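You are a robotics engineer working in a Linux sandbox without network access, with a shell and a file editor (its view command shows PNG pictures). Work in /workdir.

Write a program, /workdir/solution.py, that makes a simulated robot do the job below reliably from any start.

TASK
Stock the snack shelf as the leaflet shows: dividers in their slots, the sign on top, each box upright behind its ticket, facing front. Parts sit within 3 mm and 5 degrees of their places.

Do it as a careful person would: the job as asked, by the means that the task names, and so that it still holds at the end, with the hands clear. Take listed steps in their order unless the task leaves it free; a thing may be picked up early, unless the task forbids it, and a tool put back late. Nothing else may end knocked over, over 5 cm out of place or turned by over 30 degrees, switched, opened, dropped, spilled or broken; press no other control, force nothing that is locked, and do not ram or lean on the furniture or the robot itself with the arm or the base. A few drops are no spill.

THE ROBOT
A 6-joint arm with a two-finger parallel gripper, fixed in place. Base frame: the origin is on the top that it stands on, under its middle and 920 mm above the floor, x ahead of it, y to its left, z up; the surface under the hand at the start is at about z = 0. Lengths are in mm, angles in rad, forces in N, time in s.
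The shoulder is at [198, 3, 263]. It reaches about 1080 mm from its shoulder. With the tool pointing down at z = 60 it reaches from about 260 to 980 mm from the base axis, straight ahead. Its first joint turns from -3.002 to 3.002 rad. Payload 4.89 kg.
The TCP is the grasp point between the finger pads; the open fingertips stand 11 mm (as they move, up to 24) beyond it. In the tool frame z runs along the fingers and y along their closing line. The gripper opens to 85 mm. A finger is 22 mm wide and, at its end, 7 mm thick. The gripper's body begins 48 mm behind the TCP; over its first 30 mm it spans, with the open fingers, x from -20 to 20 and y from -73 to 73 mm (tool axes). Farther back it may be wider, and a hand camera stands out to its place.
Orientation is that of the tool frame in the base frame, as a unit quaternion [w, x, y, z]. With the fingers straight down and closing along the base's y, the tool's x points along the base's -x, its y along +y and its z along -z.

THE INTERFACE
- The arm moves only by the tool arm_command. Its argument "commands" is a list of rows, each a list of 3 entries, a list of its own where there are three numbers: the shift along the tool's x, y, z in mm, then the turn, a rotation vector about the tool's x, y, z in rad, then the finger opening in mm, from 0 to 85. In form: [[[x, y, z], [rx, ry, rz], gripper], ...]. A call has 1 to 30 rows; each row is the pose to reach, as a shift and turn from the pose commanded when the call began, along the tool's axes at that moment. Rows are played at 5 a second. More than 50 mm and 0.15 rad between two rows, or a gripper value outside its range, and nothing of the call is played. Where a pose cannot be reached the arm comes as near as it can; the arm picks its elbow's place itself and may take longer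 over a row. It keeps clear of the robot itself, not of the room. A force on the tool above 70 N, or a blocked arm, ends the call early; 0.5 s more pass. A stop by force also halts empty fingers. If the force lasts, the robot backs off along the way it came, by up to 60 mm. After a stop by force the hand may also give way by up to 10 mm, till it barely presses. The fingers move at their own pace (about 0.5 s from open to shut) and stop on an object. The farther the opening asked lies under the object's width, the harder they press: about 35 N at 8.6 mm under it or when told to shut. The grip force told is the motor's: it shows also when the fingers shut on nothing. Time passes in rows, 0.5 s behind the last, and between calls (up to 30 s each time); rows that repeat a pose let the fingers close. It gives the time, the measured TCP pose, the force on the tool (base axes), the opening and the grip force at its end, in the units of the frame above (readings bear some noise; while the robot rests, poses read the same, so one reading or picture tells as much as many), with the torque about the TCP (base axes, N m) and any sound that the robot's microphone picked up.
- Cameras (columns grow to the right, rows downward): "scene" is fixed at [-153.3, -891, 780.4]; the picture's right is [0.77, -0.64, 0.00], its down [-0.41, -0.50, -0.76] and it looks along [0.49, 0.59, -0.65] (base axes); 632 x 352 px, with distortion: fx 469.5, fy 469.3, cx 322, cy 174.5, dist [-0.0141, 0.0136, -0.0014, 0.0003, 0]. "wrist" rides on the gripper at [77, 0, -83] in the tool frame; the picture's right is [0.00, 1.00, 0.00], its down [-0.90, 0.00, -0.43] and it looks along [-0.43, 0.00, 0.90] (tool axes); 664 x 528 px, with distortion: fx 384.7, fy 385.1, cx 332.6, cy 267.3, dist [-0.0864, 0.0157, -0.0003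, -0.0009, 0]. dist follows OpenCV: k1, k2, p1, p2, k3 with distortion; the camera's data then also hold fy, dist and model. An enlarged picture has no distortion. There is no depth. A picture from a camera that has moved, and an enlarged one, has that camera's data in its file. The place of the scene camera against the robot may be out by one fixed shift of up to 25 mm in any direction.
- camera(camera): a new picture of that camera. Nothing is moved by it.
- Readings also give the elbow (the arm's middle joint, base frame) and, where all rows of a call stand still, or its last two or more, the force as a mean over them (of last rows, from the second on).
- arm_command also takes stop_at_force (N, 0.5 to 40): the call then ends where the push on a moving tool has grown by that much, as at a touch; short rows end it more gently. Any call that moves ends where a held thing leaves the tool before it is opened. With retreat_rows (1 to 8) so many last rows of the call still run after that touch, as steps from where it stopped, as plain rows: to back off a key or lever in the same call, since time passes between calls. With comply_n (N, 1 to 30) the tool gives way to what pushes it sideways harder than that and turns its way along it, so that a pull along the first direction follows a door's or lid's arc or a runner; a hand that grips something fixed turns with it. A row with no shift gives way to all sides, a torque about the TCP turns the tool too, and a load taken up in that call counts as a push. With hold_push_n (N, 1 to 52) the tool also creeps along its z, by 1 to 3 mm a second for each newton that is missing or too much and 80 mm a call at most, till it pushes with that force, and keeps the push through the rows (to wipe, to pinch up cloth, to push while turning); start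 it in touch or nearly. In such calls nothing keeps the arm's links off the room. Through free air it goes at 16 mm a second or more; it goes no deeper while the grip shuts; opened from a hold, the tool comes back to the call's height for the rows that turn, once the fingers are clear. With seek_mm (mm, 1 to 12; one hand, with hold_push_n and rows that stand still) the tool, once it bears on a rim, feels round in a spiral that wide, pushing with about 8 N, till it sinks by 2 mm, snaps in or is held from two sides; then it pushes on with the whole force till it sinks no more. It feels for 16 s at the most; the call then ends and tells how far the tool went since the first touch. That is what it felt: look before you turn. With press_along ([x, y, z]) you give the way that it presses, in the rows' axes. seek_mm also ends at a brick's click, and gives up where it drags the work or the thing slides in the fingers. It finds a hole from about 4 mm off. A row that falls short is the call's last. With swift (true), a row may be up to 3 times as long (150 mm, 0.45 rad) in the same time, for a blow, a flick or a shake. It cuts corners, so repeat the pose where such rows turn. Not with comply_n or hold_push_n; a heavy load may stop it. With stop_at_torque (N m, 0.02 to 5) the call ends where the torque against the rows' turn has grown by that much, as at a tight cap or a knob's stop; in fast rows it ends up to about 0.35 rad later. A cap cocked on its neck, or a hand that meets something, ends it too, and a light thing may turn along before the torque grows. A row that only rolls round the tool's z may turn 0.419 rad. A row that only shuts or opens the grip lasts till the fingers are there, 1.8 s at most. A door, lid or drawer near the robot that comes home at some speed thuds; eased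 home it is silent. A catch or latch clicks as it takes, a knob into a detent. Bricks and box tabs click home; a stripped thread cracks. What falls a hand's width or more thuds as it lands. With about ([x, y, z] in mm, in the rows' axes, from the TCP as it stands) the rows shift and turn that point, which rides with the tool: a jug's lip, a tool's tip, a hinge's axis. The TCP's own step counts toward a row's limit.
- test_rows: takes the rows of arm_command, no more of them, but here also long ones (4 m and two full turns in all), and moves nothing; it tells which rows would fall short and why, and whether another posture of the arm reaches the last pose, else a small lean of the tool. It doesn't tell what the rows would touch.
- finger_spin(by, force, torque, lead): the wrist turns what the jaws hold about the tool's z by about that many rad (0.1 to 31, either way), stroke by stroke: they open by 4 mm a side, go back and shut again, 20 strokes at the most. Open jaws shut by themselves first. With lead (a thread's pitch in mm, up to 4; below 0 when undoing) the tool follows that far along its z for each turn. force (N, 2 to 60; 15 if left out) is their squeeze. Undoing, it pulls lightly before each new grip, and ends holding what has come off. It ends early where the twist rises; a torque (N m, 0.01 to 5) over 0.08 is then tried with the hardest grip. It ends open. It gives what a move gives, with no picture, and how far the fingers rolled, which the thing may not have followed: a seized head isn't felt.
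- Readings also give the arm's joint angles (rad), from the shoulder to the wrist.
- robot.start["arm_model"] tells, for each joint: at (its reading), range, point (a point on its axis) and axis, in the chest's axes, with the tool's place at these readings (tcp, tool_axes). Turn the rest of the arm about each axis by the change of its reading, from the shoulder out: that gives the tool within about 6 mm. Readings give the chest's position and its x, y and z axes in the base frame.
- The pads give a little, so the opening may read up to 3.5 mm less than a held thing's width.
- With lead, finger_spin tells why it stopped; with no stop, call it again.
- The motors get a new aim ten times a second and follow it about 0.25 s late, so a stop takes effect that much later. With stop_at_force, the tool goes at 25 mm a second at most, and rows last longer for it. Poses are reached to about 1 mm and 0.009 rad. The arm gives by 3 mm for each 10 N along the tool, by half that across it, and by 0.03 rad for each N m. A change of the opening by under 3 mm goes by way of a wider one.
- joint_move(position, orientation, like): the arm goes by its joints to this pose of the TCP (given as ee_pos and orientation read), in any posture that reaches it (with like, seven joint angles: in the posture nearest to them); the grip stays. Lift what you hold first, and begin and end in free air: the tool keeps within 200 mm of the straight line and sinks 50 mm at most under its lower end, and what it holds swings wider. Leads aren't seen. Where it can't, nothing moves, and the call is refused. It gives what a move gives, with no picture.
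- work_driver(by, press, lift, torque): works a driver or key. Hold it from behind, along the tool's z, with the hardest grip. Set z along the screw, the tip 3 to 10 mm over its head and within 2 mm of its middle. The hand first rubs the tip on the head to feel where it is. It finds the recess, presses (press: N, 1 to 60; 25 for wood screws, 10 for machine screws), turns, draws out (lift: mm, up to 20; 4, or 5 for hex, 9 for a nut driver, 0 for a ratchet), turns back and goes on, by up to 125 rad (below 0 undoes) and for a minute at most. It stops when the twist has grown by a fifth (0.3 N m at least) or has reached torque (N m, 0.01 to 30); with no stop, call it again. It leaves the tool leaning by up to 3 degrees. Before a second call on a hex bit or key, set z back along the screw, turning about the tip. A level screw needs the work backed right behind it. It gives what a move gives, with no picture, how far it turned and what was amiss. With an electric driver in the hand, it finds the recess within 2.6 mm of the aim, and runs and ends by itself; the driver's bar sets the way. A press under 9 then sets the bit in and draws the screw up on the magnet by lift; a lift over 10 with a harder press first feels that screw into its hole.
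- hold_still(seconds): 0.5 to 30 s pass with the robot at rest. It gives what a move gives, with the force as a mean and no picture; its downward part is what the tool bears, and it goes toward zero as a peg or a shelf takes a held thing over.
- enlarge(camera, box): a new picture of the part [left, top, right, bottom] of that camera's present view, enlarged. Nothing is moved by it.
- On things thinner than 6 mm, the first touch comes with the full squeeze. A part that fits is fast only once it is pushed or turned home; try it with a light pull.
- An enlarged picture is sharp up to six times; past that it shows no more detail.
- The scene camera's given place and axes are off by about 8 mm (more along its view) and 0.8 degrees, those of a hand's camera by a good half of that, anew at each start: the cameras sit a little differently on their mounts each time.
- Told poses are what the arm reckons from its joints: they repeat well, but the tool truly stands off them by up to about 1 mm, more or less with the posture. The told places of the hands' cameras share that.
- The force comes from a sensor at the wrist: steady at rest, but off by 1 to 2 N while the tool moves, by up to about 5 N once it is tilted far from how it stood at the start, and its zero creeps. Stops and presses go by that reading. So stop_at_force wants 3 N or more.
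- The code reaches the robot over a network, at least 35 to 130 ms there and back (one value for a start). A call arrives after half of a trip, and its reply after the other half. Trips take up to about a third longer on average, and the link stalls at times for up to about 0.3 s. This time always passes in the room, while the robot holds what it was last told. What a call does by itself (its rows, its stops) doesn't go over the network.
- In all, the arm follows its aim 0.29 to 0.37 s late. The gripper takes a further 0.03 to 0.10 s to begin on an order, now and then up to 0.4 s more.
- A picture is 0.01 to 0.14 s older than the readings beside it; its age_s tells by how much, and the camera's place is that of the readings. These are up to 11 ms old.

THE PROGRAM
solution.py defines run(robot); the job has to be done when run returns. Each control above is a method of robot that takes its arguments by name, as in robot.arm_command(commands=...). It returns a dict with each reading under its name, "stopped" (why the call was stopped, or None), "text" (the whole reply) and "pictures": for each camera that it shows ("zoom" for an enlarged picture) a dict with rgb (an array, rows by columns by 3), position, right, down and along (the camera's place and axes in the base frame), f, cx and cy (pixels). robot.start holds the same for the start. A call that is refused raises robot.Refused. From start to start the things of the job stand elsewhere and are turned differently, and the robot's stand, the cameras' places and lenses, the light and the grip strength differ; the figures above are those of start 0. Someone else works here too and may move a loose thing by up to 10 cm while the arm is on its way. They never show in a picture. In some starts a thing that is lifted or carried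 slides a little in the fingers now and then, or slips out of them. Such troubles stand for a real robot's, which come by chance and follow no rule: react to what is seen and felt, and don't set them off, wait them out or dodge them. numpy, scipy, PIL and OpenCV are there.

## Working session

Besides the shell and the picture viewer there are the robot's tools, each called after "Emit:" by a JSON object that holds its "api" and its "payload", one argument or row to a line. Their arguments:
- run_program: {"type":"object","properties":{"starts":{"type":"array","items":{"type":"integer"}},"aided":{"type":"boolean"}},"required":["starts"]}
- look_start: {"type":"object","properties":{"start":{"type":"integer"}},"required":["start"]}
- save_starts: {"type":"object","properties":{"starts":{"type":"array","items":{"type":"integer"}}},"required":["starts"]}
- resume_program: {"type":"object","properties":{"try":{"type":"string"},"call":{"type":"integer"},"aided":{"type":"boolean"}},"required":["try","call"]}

Start 0 reads:
clock: 0.0
ee_pos: [204.0, -400.8, 297.1]
orientation: [0.0, 0.0, 1.0, 0.0]
contact_force: [0.0, 0.0, 0.0]
ft_torque: [0.0, 0.0, 0.0]
width: 85.2
grasp_force: 0.0
joint angles: [-1.546, -0.141, 0.0, 2.091, 1.95, 1.571, -1.546]
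elbow: [66.1, 60.0, 684.1]
chest position: [-0.1, -0.2, 263.0]
chest axes: [[1.0, 0.0, 0.0], [0.0, 1.0, 0.0], [0.0, 0.0, 1.0]]
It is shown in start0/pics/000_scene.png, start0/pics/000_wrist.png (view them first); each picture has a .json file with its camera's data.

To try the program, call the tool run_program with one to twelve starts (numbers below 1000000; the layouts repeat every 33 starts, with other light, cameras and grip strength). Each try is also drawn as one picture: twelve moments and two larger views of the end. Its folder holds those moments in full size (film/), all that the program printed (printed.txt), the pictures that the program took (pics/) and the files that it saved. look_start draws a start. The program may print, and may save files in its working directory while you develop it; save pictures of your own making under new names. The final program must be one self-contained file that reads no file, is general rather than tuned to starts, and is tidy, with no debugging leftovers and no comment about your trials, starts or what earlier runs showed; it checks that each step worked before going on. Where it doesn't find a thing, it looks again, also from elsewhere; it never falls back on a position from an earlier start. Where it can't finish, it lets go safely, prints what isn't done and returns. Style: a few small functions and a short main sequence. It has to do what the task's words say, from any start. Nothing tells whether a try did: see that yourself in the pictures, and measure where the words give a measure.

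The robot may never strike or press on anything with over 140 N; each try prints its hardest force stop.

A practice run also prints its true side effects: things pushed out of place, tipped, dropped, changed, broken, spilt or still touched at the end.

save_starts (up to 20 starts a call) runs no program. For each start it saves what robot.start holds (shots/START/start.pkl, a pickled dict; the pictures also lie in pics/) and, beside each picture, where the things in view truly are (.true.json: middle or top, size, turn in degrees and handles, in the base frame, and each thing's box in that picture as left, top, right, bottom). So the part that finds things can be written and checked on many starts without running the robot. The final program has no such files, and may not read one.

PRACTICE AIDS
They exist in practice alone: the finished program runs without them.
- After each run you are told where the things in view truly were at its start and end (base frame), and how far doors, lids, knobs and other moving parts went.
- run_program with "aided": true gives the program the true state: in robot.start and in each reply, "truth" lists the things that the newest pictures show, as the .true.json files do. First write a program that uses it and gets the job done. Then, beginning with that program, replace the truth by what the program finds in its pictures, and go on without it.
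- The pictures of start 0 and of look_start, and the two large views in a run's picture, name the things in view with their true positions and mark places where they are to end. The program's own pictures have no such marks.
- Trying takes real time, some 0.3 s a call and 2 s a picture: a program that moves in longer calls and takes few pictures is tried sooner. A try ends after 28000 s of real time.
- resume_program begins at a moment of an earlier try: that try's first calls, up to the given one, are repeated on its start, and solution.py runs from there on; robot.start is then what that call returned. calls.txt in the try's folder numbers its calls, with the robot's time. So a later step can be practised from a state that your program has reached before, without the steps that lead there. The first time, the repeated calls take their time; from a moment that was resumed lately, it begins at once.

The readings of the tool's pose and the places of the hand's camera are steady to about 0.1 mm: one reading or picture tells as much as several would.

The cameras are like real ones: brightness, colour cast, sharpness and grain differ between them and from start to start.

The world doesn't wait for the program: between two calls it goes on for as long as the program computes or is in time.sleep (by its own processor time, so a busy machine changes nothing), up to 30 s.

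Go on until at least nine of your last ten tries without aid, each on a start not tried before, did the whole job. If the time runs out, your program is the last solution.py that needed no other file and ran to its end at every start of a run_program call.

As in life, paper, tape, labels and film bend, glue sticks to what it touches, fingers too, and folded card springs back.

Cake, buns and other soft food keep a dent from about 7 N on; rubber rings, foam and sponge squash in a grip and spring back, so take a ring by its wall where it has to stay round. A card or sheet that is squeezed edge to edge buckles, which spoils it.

```bash
cd /workdir; ls -laR . | head -50; cat start0/pics/*.json; nproc; python3 -V
```

```text
.:
total 16
drwxr-xr-x  4 agent agent 4096 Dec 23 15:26 .
drwxr-xr-x 22 root  root  4096 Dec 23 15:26 ..
drwxr-xr-x  2 agent agent 4096 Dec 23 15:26 pics
drwxr-xr-x  3 agent agent 4096 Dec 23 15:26 start0

./pics:
total 8
drwxr-xr-x 2 agent agent 4096 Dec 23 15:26 .
drwxr-xr-x 4 agent agent 4096 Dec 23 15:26 ..

./start0:
total 12
drwxr-xr-x 3 agent agent 4096 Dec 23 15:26 .
drwxr-xr-x 4 agent agent 4096 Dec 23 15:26 ..
drwxr-xr-x 2 agent agent 4096 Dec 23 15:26 pics

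./start0/pics:
total 884
drwxr-xr-x 2 agent agent   4096 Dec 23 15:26 .
drwxr-xr-x 3 agent agent   4096 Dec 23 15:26 ..
-rw-r--r-- 1 agent agent    276 Jan  1  1970 000_scene.json
-rw-r--r-- 1 agent agent 366762 Jan  1  1970 000_scene.png
-rw-r--r-- 1 agent agent    274 Jan  1  1970 000_wrist.json
-rw-r--r-- 1 agent agent 516645 Jan  1  1970 000_wrist.png
{"position": [-153.3, -891.0, 780.4], "right": [0.7711, -0.6367, 0.0], "down": [-0.4118, -0.4986, -0.7628], "along": [0.4857, 0.5882, -0.6467], "f": 469.5, "cx": 322.0, "cy": 174.5, "fy": 469.3, "dist": [-0.0141, 0.0136, -0.0014, 0.0003, 0], "model": "radial", "age_s": 0.081}{"position": [127.5, -400.8, 380.5], "right": [-0.0001, 1.0, 0.0005], "down": [0.9033, -0.0001, 0.4291], "along": [0.4291, 0.0005, -0.9033], "f": 384.7, "cx": 332.6, "cy": 267.3, "fy": 385.1, "dist": [-0.0864, 0.0157, -0.0003, -0.0009, 0], "model": "radial", "age_s": 0.029}2
Python 3.13.15
```

View /workdir/start0/pics/000_scene.png

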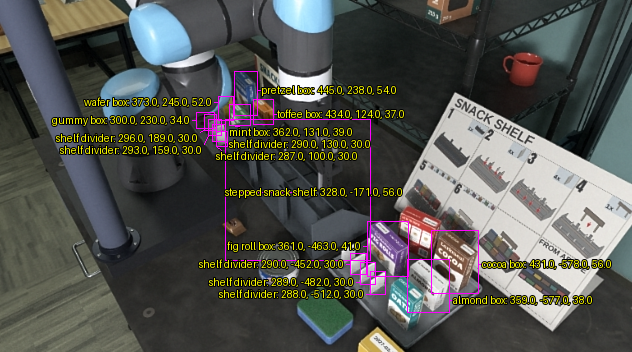

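View /workdir/start0/pics/000_wrist.png

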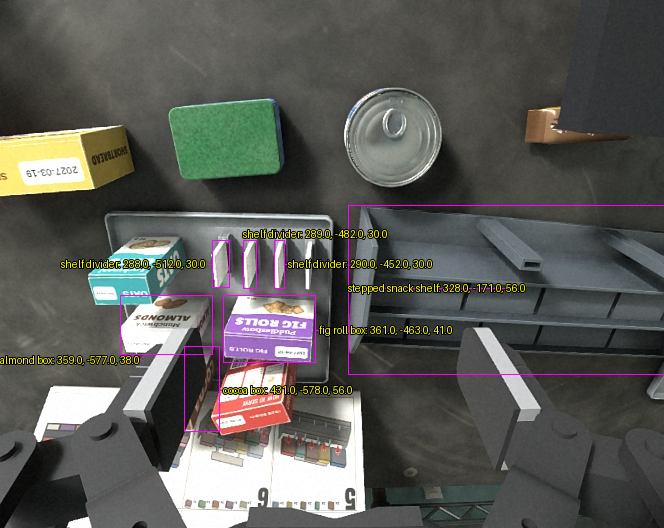

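Emit:
{"api": "save_starts", "payload": {
  "starts": [0,1,2,3,4,5,6,7,8,9,10,11,12,13,14,15,16,17,18,19]
}}

```text
shots/0: start.pkl, pics/000_scene.true.json, pics/000_wrist.true.json
shots/1: start.pkl, pics/000_scene.true.json, pics/000_wrist.true.json
shots/2: start.pkl, pics/000_scene.true.json, pics/000_wrist.true.json
shots/3: start.pkl, pics/000_scene.true.json, pics/000_wrist.true.json
shots/4: start.pkl, pics/000_scene.true.json, pics/000_wrist.true.json
shots/5: start.pkl, pics/000_scene.true.json, pics/000_wrist.true.json
shots/6: start.pkl, pics/000_scene.true.json, pics/000_wrist.true.json
shots/7: start.pkl, pics/000_scene.true.json, pics/000_wrist.true.json
shots/8: start.pkl, pics/000_scene.true.json, pics/000_wrist.true.json
shots/9: start.pkl, pics/000_scene.true.json, pics/000_wrist.true.json
shots/10: start.pkl, pics/000_scene.true.json, pics/000_wrist.true.json
shots/11: start.pkl, pics/000_scene.true.json, pics/000_wrist.true.json
shots/12: start.pkl, pics/000_scene.true.json, pics/000_wrist.true.json
shots/13: start.pkl, pics/000_scene.true.json, pics/000_wrist.true.json
shots/14: start.pkl, pics/000_scene.true.json, pics/000_wrist.true.json
shots/15: start.pkl, pics/000_scene.true.json, pics/000_wrist.true.json
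shots/16: start.pkl, pics/000_scene.true.json, pics/000_wrist.true.json
shots/17: start.pkl, pics/000_scene.true.json, pics/000_wrist.true.json
shots/18: start.pkl, pics/000_scene.true.json, pics/000_wrist.true.json
shots/19: start.pkl, pics/000_scene.true.json, pics/000_wrist.true.json
```

Emit:
{"api": "look_start", "payload": {
  "start": 1
}}

```text
clock: 0.0
ee_pos: [346.7, 518.6, 339.7]
orientation: [0.0, 0.0, 1.0, 0.0]
contact_force: [0.0, 0.0, 0.0]
ft_torque: [0.0, 0.0, 0.0]
width: 85.2
grasp_force: 0.1
joint angles: [0.838, 0.23, 0.0, 1.587, 1.817, 1.571, 0.838]
elbow: [119.9, 77.0, 677.2]
chest position: [0.1, -0.2, 263.1]
chest axes: [[1.0, 0.0, 0.0], [0.0, 1.0, 0.0], [0.0, 0.0, 1.0]]
pictures: runs/002_start1/pics/000_scene.png, runs/002_start1/pics/000_wrist.png
```

```bash
cd /workdir; ls shots/0 shots/0/pics; cat shots/0/pics/000_scene.true.json; echo; cat shots/0/pics/000_wrist.true.json; python3 -c "
import pickle
d=pickle.load(open('shots/0/start.pkl','rb'))
for k,v in d.items():
    if k=='pictures':
        for c,p in v.items(): print(c,{a:(b if a!='rgb' else b.shape) for a,b in p.items()})
    else: print(k,v)
"
```

```text
shots/0:
pics
start.pkl

shots/0/pics:
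000_scene.json
000_scene.png
000_scene.true.json
000_wrist.json
000_wrist.png
000_wrist.true.json
{"time_s": 0.0, "things": [{"name": "stepped snack shelf", "centre": [328.0, -171.0, 56.0], "size": [406.0, 153.0, 112.0], "yaw": 86.0, "tilt": 0, "foot_top_z": [0.0, 112.0], "box": [225, 119, 370, 260]}, {"name": "gummy box", "centre": [300.0, 230.0, 34.0], "size": [54.0, 30.0, 60.0], "yaw": -20.0, "tilt": 0, "foot_top_z": [4.0, 64.0], "box": [196, 112, 214, 128]}, {"name": "shelf divider", "centre": [296.0, 189.0, 30.0], "size": [4.0, 34.0, 52.0], "yaw": -96.0, "tilt": 0, "foot_top_z": [4.0, 56.0], "box": [204, 114, 216, 130]}, {"name": "mint box", "centre": [362.0, 131.0, 39.0], "size": [78.0, 30.0, 70.0], "yaw": -95.0, "tilt": 0, "foot_top_z": [4.0, 74.0], "box": [229, 104, 250, 125]}, {"name": "shelf divider", "centre": [293.0, 159.0, 30.0], "size": [4.0, 34.0, 52.0], "yaw": -96.0, "tilt": 0, "foot_top_z": [4.0, 56.0], "box": [208, 119, 221, 135]}, {"name": "toffee box", "centre": [434.0, 124.0, 37.0], "size": [66.0, 30.0, 66.0], "yaw": -94.0, "tilt": 0, "foot_top_z": [4.0, 70.0], "box": [253, 99, 273, 124]}, {"name": "shelf divider", "centre": [288.0, -512.0, 30.0], "size": [4.0, 34.0, 52.0], "yaw": -91.0, "tilt": 0, "foot_top_z": [4.0, 56.0], "box": [370, 271, 385, 294]}, {"name": "fig roll box", "centre": [361.0, -463.0, 41.0], "size": [88.0, 30.0, 74.0], "yaw": -94.0, "tilt": 0, "foot_top_z": [4.0, 78.0], "box": [367, 221, 408, 276]}, {"name": "shelf divider", "centre": [289.0, -482.0, 30.0], "size": [4.0, 34.0, 52.0], "yaw": -91.0, "tilt": 0, "foot_top_z": [4.0, 56.0], "box": [360, 262, 375, 284]}, {"name": "almond box", "centre": [359.0, -577.0, 38.0], "size": [72.0, 30.0, 68.0], "yaw": -90.0, "tilt": 0, "foot_top_z": [4.0, 72.0], "box": [407, 259, 449, 312]}, {"name":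 "pretzel box", "centre": [445.0, 238.0, 54.0], "size": [88.0, 30.0, 100.0], "yaw": -97.0, "tilt": 0, "foot_top_z": [4.0, 104.0], "box": [234, 71, 257, 115]}, {"name": "shelf divider", "centre": [290.0, 130.0, 30.0], "size": [4.0, 34.0, 52.0], "yaw": -96.0, "tilt": 0, "foot_top_z": [4.0, 56.0], "box": [212, 124, 225, 141]}, {"name": "wafer box", "centre": [373.0, 245.0, 52.0], "size": [66.0, 30.0, 96.0], "yaw": -99.0, "tilt": 0, "foot_top_z": [4.0, 100.0], "box": [218, 96, 233, 120]}, {"name": "shelf divider", "centre": [287.0, 100.0, 30.0], "size": [4.0, 34.0, 52.0], "yaw": -96.0, "tilt": 0, "foot_top_z": [4.0, 56.0], "box": [216, 131, 227, 146]}, {"name": "cocoa box", "centre": [431.0, -578.0, 56.0], "size": [72.0, 30.0, 104.0], "yaw": -89.0, "tilt": 0, "foot_top_z": [4.0, 108.0], "box": [431, 230, 478, 293]}, {"name": "shelf divider", "centre": [290.0, -452.0, 30.0], "size": [4.0, 34.0, 52.0], "yaw": -91.0, "tilt": 0, "foot_top_z": [4.0, 56.0], "box": [350, 253, 366, 274]}]}
{"time_s": 0.0, "things": [{"name": "stepped snack shelf", "centre": [328.0, -171.0, 56.0], "size": [406.0, 153.0, 112.0], "yaw": 86.0, "tilt": 0, "foot_top_z": [0.0, 112.0], "box": [348, 205, 680, 374]}, {"name": "gummy box", "centre": [300.0, 230.0, 34.0], "size": [54.0, 30.0, 60.0], "yaw": -20.0, "tilt": 0, "foot_top_z": [4.0, 64.0]}, {"name": "shelf divider", "centre": [296.0, 189.0, 30.0], "size": [4.0, 34.0, 52.0], "yaw": -96.0, "tilt": 0, "foot_top_z": [4.0, 56.0]}, {"name": "mint box", "centre": [362.0, 131.0, 39.0], "size": [78.0, 30.0, 70.0], "yaw": -95.0, "tilt": 0, "foot_top_z": [4.0, 74.0]}, {"name": "shelf divider", "centre": [293.0, 159.0, 30.0], "size": [4.0, 34.0, 52.0], "yaw": -96.0, "tilt": 0, "foot_top_z": [4.0, 56.0]}, {"name": "toffee box", "centre": [434.0, 124.0, 37.0], "size":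 [66.0, 30.0, 66.0], "yaw": -94.0, "tilt": 0, "foot_top_z": [4.0, 70.0]}, {"name": "shelf divider", "centre": [288.0, -512.0, 30.0], "size": [4.0, 34.0, 52.0], "yaw": -91.0, "tilt": 0, "foot_top_z": [4.0, 56.0], "box": [212, 240, 229, 287]}, {"name": "fig roll box", "centre": [361.0, -463.0, 41.0], "size": [88.0, 30.0, 74.0], "yaw": -94.0, "tilt": 0, "foot_top_z": [4.0, 78.0], "box": [223, 295, 315, 362]}, {"name": "shelf divider", "centre": [289.0, -482.0, 30.0], "size": [4.0, 34.0, 52.0], "yaw": -91.0, "tilt": 0, "foot_top_z": [4.0, 56.0], "box": [243, 240, 256, 288]}, {"name": "almond box", "centre": [359.0, -577.0, 38.0], "size": [72.0, 30.0, 68.0], "yaw": -90.0, "tilt": 0, "foot_top_z": [4.0, 72.0], "box": [120, 295, 212, 354]}, {"name": "pretzel box", "centre": [445.0, 238.0, 54.0], "size": [88.0, 30.0, 100.0], "yaw": -97.0, "tilt": 0, "foot_top_z": [4.0, 104.0]}, {"name": "shelf divider", "centre": [290.0, 130.0, 30.0], "size": [4.0, 34.0, 52.0], "yaw": -96.0, "tilt": 0, "foot_top_z": [4.0, 56.0]}, {"name": "wafer box", "centre": [373.0, 245.0, 52.0], "size": [66.0, 30.0, 96.0], "yaw": -99.0, "tilt": 0, "foot_top_z": [4.0, 100.0]}, {"name": "shelf divider", "centre": [287.0, 100.0, 30.0], "size": [4.0, 34.0, 52.0], "yaw": -96.0, "tilt": 0, "foot_top_z": [4.0, 56.0]}, {"name": "cocoa box", "centre": [431.0, -578.0, 56.0], "size": [72.0, 30.0, 104.0], "yaw": -89.0, "tilt": 0, "foot_top_z": [4.0, 108.0], "box": [184, 346, 219, 431]}, {"name": "shelf divider", "centre": [290.0, -452.0, 30.0], "size": [4.0, 34.0, 52.0], "yaw": -91.0, "tilt": 0, "foot_top_z": [4.0, 56.0], "box": [274, 240, 284, 288]}]}stopped None
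text clock: 0.0
ee_pos: [204.0, -400.8, 297.1]
orientation: [0.0, 0.0, 1.0, 0.0]
contact_force: [0.0, 0.0, 0.0]
ft_torque: [0.0, 0.0, 0.0]
width: 85.2
grasp_force: 0.0
joint angles: [-1.546, -0.141, 0.0, 2.091, 1.95, 1.571, -1.546]
elbow: [66.1, 60.0, 684.1]
chest position: [-0.1, -0.2, 263.0]
chest axes: [[1.0, 0.0, 0.0], [0.0, 1.0, 0.0], [0.0, 0.0, 1.0]]
clock 0.0
ee_pos [204.0, -400.8, 297.1]
orientation [0.0, 0.0, 1.0, 0.0]
contact_force [0.0, 0.0, 0.0]
ft_torque [0.0, 0.0, 0.0]
width 85.2
grasp_force 0.0
joint angles [-1.546, -0.141, 0.0, 2.091, 1.95, 1.571, -1.546]
elbow [66.1, 60.0, 684.1]
chest position [-0.1, -0.2, 263.0]
chest axes [[1.0, 0.0, 0.0], [0.0, 1.0, 0.0], [0.0, 0.0, 1.0]]
scene {'position': array([-153.3, -891. ,  780.4]), 'right': array([ 0.7711, -0.6367,  0.    ]), 'down': array([-0.4118, -0.4986, -0.7628]), 'along': array([ 0.4857,  0.5882, -0.6467]), 'f': 469.5, 'cx': 322.0, 'cy': 174.5, 'fy': 469.3, 'dist': array([-0.0141,  0.0136, -0.0014,  0.0003,  0.    ]), 'model': 'radial', 'age_s': 0.081, 'rgb': (352, 632, 3)}
wrist {'position': array([ 127.5, -400.8,  380.5]), 'right': array([-1.e-04,  1.e+00,  5.e-04]), 'down': array([ 9.033e-01, -1.000e-04,  4.291e-01]), 'along': array([ 4.291e-01,  5.000e-04, -9.033e-01]), 'f': 384.7, 'cx': 332.6, 'cy': 267.3, 'fy': 385.1, 'dist': array([-0.0864,  0.0157, -0.0003, -0.0009,  0.    ]), 'model': 'radial', 'age_s': 0.029, 'rgb': (528, 664, 3)}
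arm_model {'at': [-1.54636, -0.14155, 0.0, 2.09038, 1.94866, 1.57045, -1.54654], 'range': [[-2.96706, 2.96706], [-1.65806, 1.95477], [0.0, 0.0], [0.03491, 2.86234], [-1.15192, 4.76475], [-2.96706, 2.96706], [-3.05433, 3.05433]], 'point': [[60.0, 0.0, 0.0], [198.0, 3.4, 0.0], [198.0, 3.4, 0.0], [65.5, 60.1, 420.8], [74.4, -304.1, 276.1], [201.4, -301.0, 276.1], [203.9, -401.0, 176.1]], 'axis': [[0.0, 0.0, 1.0], [0.9997, 0.0244, 0.0], [0.0, 0.0, 0.0], [0.9997, 0.0244, 0.0], [-0.9997, -0.0244, 0.0], [-0.0244, 0.9997, 0.0002], [0.0003, 0.0002, -1.0]], 'slides': [False, False, False, False, False, False, False], 'tcp': [203.9, -400.9, 34.0], 'tool_axes': [[-1.0, -0.0001, -0.0003], [-0.0001, 1.0, 0.0002], [0.0003, 0.0002, -1.0]]}
```

View /workdir/runs/002_start1/pics/000_scene.png

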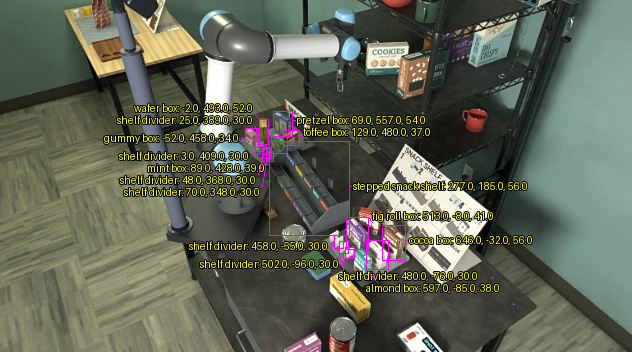

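View /workdir/runs/002_start1/pics/000_wrist.png

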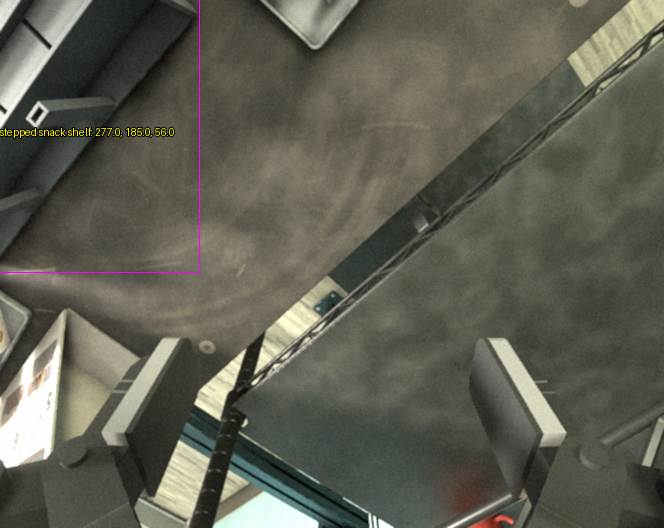

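```bash
cd /workdir; mkdir -p tmp; cat > sheet.py <<'E'
import pickle,sys,numpy as np,cv2,json
from PIL import Image
def sheet(ims,cols,path):
    h=max(i.shape[0] for i in ims);w=max(i.shape[1] for i in ims)
    rows=(len(ims)+cols-1)//cols
    o=np.zeros((rows*h,cols*w,3),np.uint8)
    for k,i in enumerate(ims):
        o[k//cols*h:k//cols*h+i.shape[0],k%cols*w:k%cols*w+i.shape[1]]=i
    Image.fromarray(o).save(path)
if __name__=='__main__':
    for g in range(0,20,9):
        ims=[]
        for s in range(g,min(20,g+9)):
            d=pickle.load(open(f'shots/{s}/start.pkl','rb'))
            im=d['pictures']['scene']['rgb'].copy()
            cv2.putText(im,str(s),(5,25),0,0.9,(255,255,0),2)
            ims.append(im)
        sheet(ims,3,f'tmp/scenes{g}.png')
E
python3 sheet.py; python3 - <<'E'
import pickle,json,numpy as np
for s in range(20):
    d=pickle.load(open(f'/workdir/shots/{s}/start.pkl','rb'))
    t=json.load(open(f'/workdir/shots/{s}/pics/000_scene.true.json'))['things']
    sh=[x for x in t if 'snack' in x['name']]
    p=d['pictures']
    print(s,d['ee_pos'],d['orientation'],p['scene']['position'],p['scene']['f'],p['scene']['rgb'].shape,p['wrist']['f'],p['wrist']['rgb'].shape,[(x['centre'],x['size'],x['yaw']) for x in sh],len(t))
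E
```

```text
0 [204.0, -400.8, 297.1] [0.0, 0.0, 1.0, 0.0] [-153.3 -891.   780.4] 469.5 (352, 632, 3) 384.7 (528, 664, 3) [([328.0, -171.0, 56.0], [406.0, 153.0, 112.0], 86.0)] 16
1 [346.7, 518.6, 339.7] [0.0, 0.0, 1.0, 0.0] [  615.  -1130.   1317.8] 469.5 (352, 632, 3) 384.7 (528, 664, 3) [([277.0, 185.0, 56.0], [406.0, 153.0, 112.0], -49.0)] 16
2 [474.8, -146.2, 274.3] [0.0, 0.001, 1.0, 0.0] [-1788.7 -1936.4   643.2] 469.5 (352, 632, 3) 384.7 (528, 664, 3) [([358.0, 43.0, 56.0], [406.0, 153.0, 112.0], -91.0), ([583.0, -379.0, 133.0], [420.0, 193.0, 265.0], -90.0)] 16
3 [530.6, -250.8, 358.1] [0.0, 0.0, 1.0, -0.001] [-126.4 -794.3  811.9] 425.4 (352, 632, 3) 384.7 (528, 664, 3) [([344.0, -57.0, 56.0], [406.0, 153.0, 112.0], -90.0)] 16
4 [490.9, 82.3, 291.7] [0.0, 0.001, 1.0, 0.0] [  11.9 -785.3  795.8] 411.9 (352, 632, 3) 384.7 (528, 664, 3) [([342.0, 27.0, 56.0], [406.0, 153.0, 112.0], -93.0)] 16
5 [458.0, -388.6, 319.2] [0.0, 0.0, 1.0, 0.001] [ -569.8 -1542.7   537.5] 469.5 (352, 632, 3) 384.7 (528, 664, 3) [([369.0, -13.0, 56.0], [406.0, 153.0, 112.0], -89.0)] 16
6 [478.5, -342.4, 297.0] [-0.001, 0.0, 1.0, 0.001] [  86.3 -956.1  458.9] 469.5 (352, 632, 3) 384.7 (528, 664, 3) [([360.0, 30.0, 56.0], [406.0, 153.0, 112.0], -98.0)] 16
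7 [439.9, 126.7, 266.4] [-0.001, -0.001, 1.0, -0.001] [-271.5 -878.2 1067.8] 469.5 (352, 632, 3) 384.7 (528, 664, 3) [([380.0, 34.0, 56.0], [406.0, 153.0, 112.0], -91.0)] 16
8 [532.0, 132.1, 283.4] [0.0, 0.0, 1.0, 0.0] [  -2.8 -766.7  769.3] 405.6 (352, 632, 3) 384.7 (528, 664, 3) [([372.0, 35.0, 56.0], [406.0, 153.0, 112.0], -96.0)] 16
9 [474.9, -103.6, 265.9] [0.0, -0.001, 1.0, 0.0] [239.7 639.9 706. ] 215.5 (352, 632, 3) 384.7 (528, 664, 3) [([391.0, 33.0, 56.0], [406.0, 153.0, 112.0], -89.0)] 16
10 [489.8, 415.5, 335.2] [0.0, 0.0, 1.0, 0.0] [-140.2 -546.4  960.2] 420.4 (352, 632, 3) 384.7 (528, 664, 3) [([379.0, 22.0, 56.0], [406.0, 153.0, 112.0], -92.0)] 16
11 [618.1, -128.7, 295.0] [0.0, 0.0, 1.0, 0.0] [ -83.  -682.7  782.3] 396.0 (352, 632, 3) 384.7 (528, 664, 3) [([340.0, 25.0, 56.0], [406.0, 153.0, 112.0], -83.0)] 16
12 [526.3, 111.5, 343.0] [0.0, 0.001, 1.0, 0.0] [-116.  -718.5  788.5] 449.8 (352, 632, 3) 384.7 (528, 664, 3) [([340.0, 30.0, 56.0], [406.0, 153.0, 112.0], -90.0)] 16
13 [539.7, 47.7, 347.2] [0.0, 0.0, 1.0, 0.0] [-124.4 -655.9  915.7] 436.9 (352, 632, 3) 384.7 (528, 664, 3) [([369.0, -22.0, 56.0], [406.0, 153.0, 112.0], -94.0)] 16
14 [592.0, 198.2, 317.9] [0.001, -0.001, 1.0, 0.0] [-124.2 -724.8  729.9] 438.1 (352, 632, 3) 384.7 (528, 664, 3) [([345.0, 28.0, 56.0], [406.0, 153.0, 112.0], -85.0)] 16
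15 [591.3, 175.3, 307.2] [-0.001, 0.001, 1.0, 0.0] [386.9 483.5 705.2] 207.9 (352, 632, 3) 384.7 (528, 664, 3) [([350.0, -30.0, 56.0], [406.0, 153.0, 112.0], -92.0)] 16
16 [365.1, 347.2, 305.6] [0.001, 0.001, 1.0, -0.001] [ 229.6 -481.   704.9] 258.7 (352, 632, 3) 384.7 (528, 664, 3) [([344.0, 34.0, 56.0], [406.0, 153.0, 112.0], -82.0)] 16
17 [517.6, 0.3, 311.2] [0.0, 0.0, 1.0, 0.0] [ -33.1 -503.8 1027.9] 469.5 (352, 632, 3) 384.7 (528, 664, 3) [([364.0, 26.0, 56.0], [406.0, 153.0, 112.0], -84.0)] 16
18 [572.1, -213.9, 267.6] [0.0, 0.0, 1.0, -0.001] [416.8 487.4 705.2] 192.3 (352, 632, 3) 384.7 (528, 664, 3) [([345.0, 35.0, 56.0], [406.0, 153.0, 112.0], -86.0)] 16
19 [453.5, 60.1, 339.6] [-0.001, 0.0, 1.0, 0.0] [ 207.4 -629.   708.1] 220.9 (352, 632, 3) 384.7 (528, 664, 3) [([383.0, 18.0, 56.0], [406.0, 153.0, 112.0], -93.0)] 16
```

View /workdir/tmp/scenes0.png

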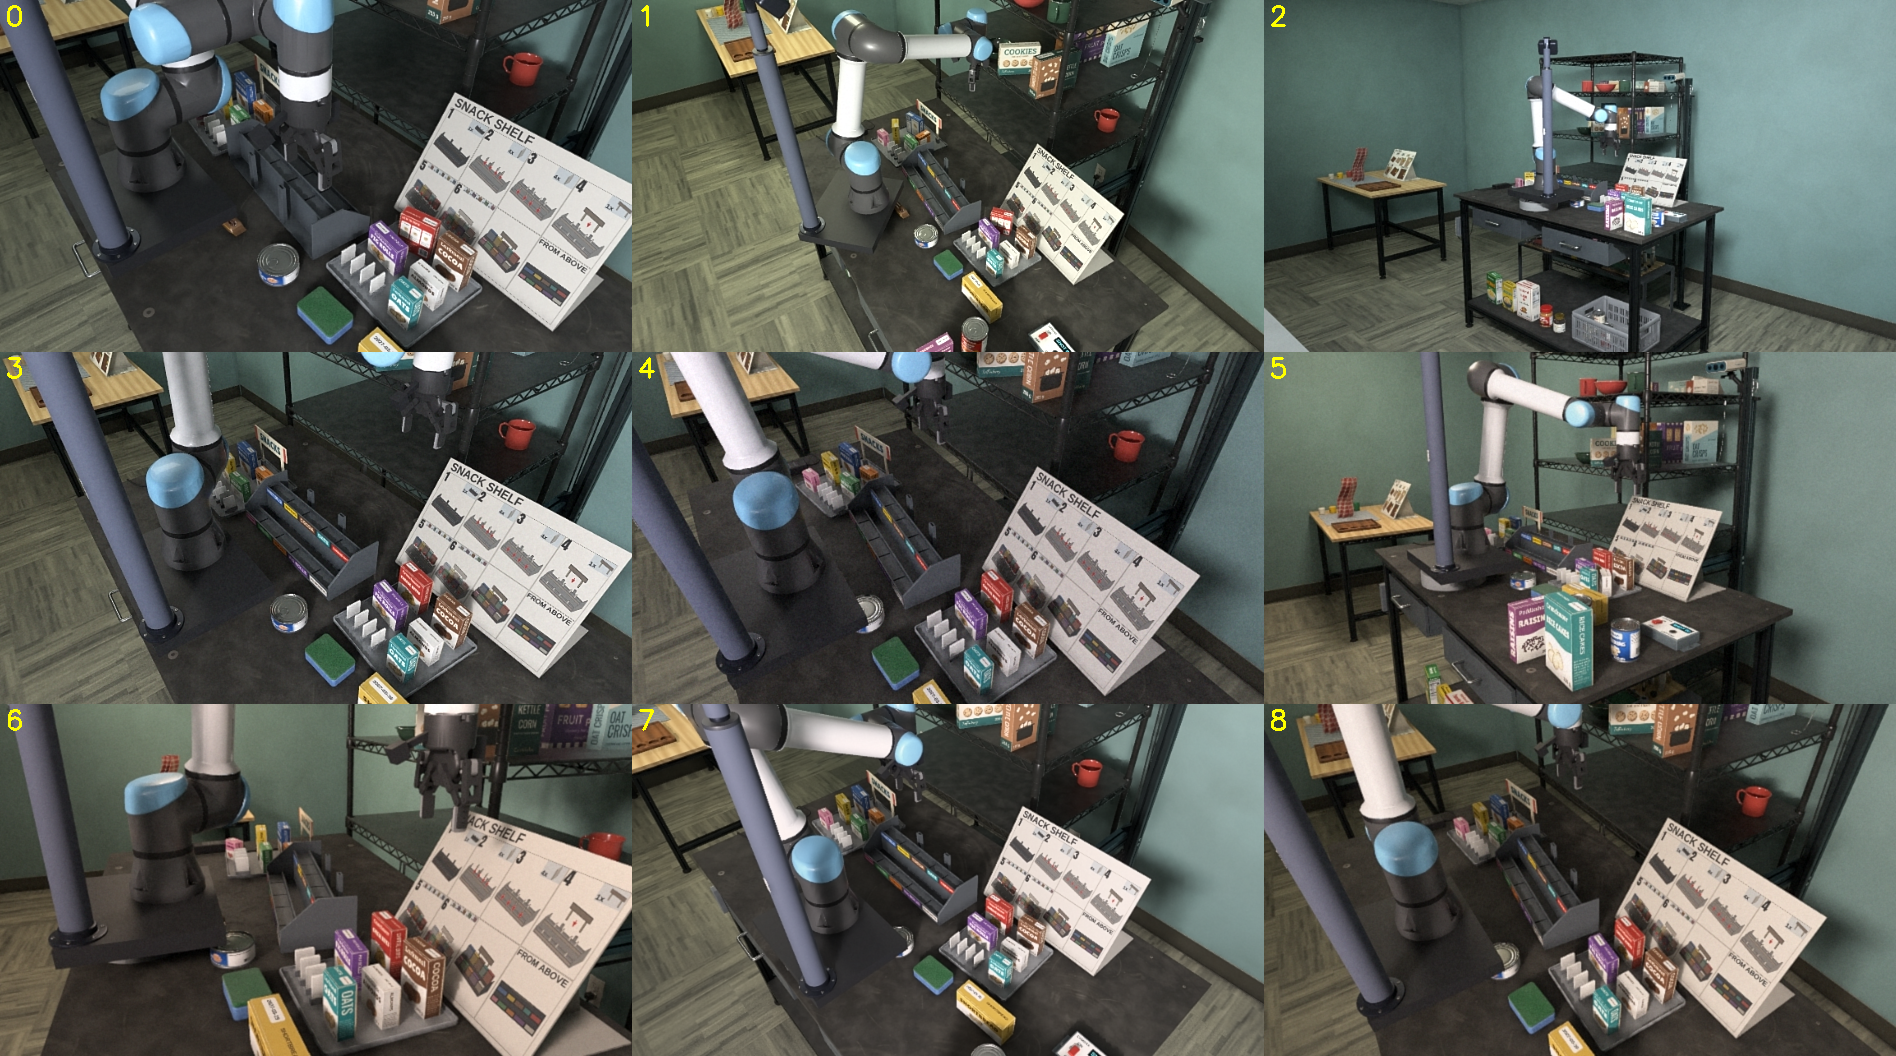

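Emit:
{"api": "save_starts", "payload": {
  "starts": [20,21,22,23,24,25,26,27,28,29,30,31,32,33,34,66]
}}

```text
shots/20: start.pkl, pics/000_scene.true.json, pics/000_wrist.true.json
shots/21: start.pkl, pics/000_scene.true.json, pics/000_wrist.true.json
shots/22: start.pkl, pics/000_scene.true.json, pics/000_wrist.true.json
shots/23: start.pkl, pics/000_scene.true.json, pics/000_wrist.true.json
shots/24: start.pkl, pics/000_scene.true.json, pics/000_wrist.true.json
shots/25: start.pkl, pics/000_scene.true.json, pics/000_wrist.true.json
shots/26: start.pkl, pics/000_scene.true.json, pics/000_wrist.true.json
shots/27: start.pkl, pics/000_scene.true.json, pics/000_wrist.true.json
shots/28: start.pkl, pics/000_scene.true.json, pics/000_wrist.true.json
shots/29: start.pkl, pics/000_scene.true.json, pics/000_wrist.true.json
shots/30: start.pkl, pics/000_scene.true.json, pics/000_wrist.true.json
shots/31: start.pkl, pics/000_scene.true.json, pics/000_wrist.true.json
shots/32: start.pkl, pics/000_scene.true.json, pics/000_wrist.true.json
shots/33: start.pkl, pics/000_scene.true.json, pics/000_wrist.true.json
shots/34: start.pkl, pics/000_scene.true.json, pics/000_wrist.true.json
shots/66: start.pkl, pics/000_scene.true.json, pics/000_wrist.true.json
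```

View /workdir/tmp/scenes9.png

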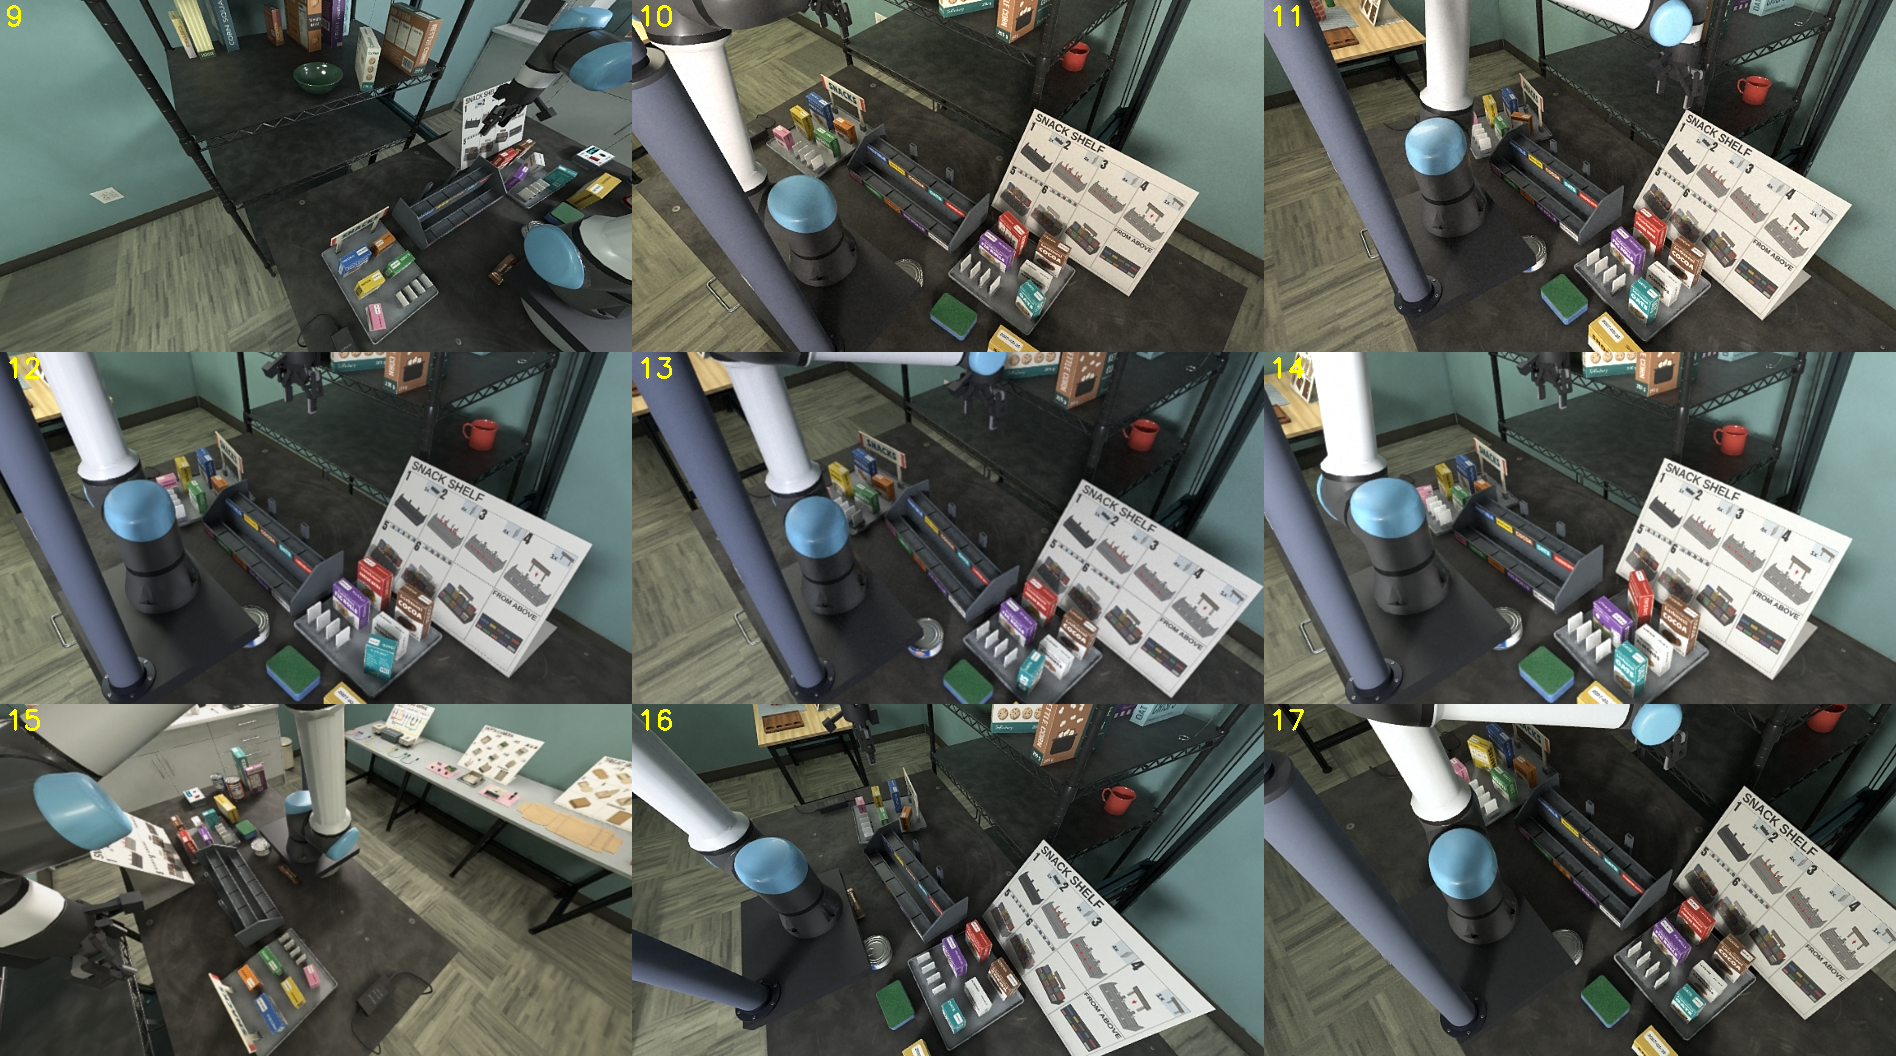

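```bash
cd /workdir; python3 - <<'E'
import pickle,json,numpy as np,cv2
from sheet import sheet
S=list(range(35))+[66]
for s in S:
    d=pickle.load(open(f'/workdir/shots/{s}/start.pkl','rb'))
    t=json.load(open(f'/workdir/shots/{s}/pics/000_scene.true.json'))['things']
    t2=json.load(open(f'/workdir/shots/{s}/pics/000_wrist.true.json'))['things']
    seen={}
    for x in t+t2: seen[(x['name'],tuple(x['centre']))]=x
    print('==',s,d['ee_pos'],d['pictures']['scene']['position'],d['pictures']['scene']['f'],d['chest position'])
    print('   ','; '.join(f"{x['name'].replace(' box','').replace('shelf ','')} {int(x['centre'][0])},{int(x['centre'][1])},{int(x['centre'][2])}/{int(x['yaw'])}" for k,x in sorted(seen.items()) if 'divider' not in x['name']))
sizes={}
for s in S:
    for c in ('scene','wrist'):
        for x in json.load(open(f'/workdir/shots/{s}/pics/000_{c}.true.json'))['things']:
            sizes.setdefault(x['name'],set()).add(tuple(x['size'])+tuple(x['foot_top_z']))
for k,v in sizes.items(): print(k,v)
ims=[]
for s in range(18,33):
    d=pickle.load(open(f'shots/{s}/start.pkl','rb'))
    im=d['pictures']['scene']['rgb'].copy()
    cv2.putText(im,str(s),(5,25),0,0.9,(255,255,0),2)
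    ims.append(im)
sheet(ims,3,f'tmp/scenes18.png')
E
```

```text
== 0 [204.0, -400.8, 297.1] [-153.3 -891.   780.4] 469.5 [-0.1, -0.2, 263.0]
    almond 359,-577,38/-90; cocoa 431,-578,56/-89; fig roll 361,-463,41/-94; gummy 300,230,34/-20; mint 362,131,39/-95; pretzel 445,238,54/-97; stepped snack shelf 328,-171,56/86; toffee 434,124,37/-94; wafer 373,245,52/-99
== 1 [346.7, 518.6, 339.7] [  615.  -1130.   1317.8] 469.5 [0.1, -0.2, 263.1]
    almond 597,-85,38/-42; cocoa 646,-32,56/-41; fig roll 513,-8,41/-46; gummy -52,458,34/-40; mint 89,428,39/-41; pretzel 69,557,54/150; stepped snack shelf 277,185,56/-49; toffee 129,480,37/-123; wafer -2,493,52/-71
== 2 [474.8, -146.2, 274.3] [-1788.7 -1936.4   643.2] 469.5 [0.2, 0.2, 262.9]Traceback (most recent call last):
  File "<stdin>", line 11, in <module>
  File "<stdin>", line 11, in <genexpr>
KeyError: 'yaw'
```

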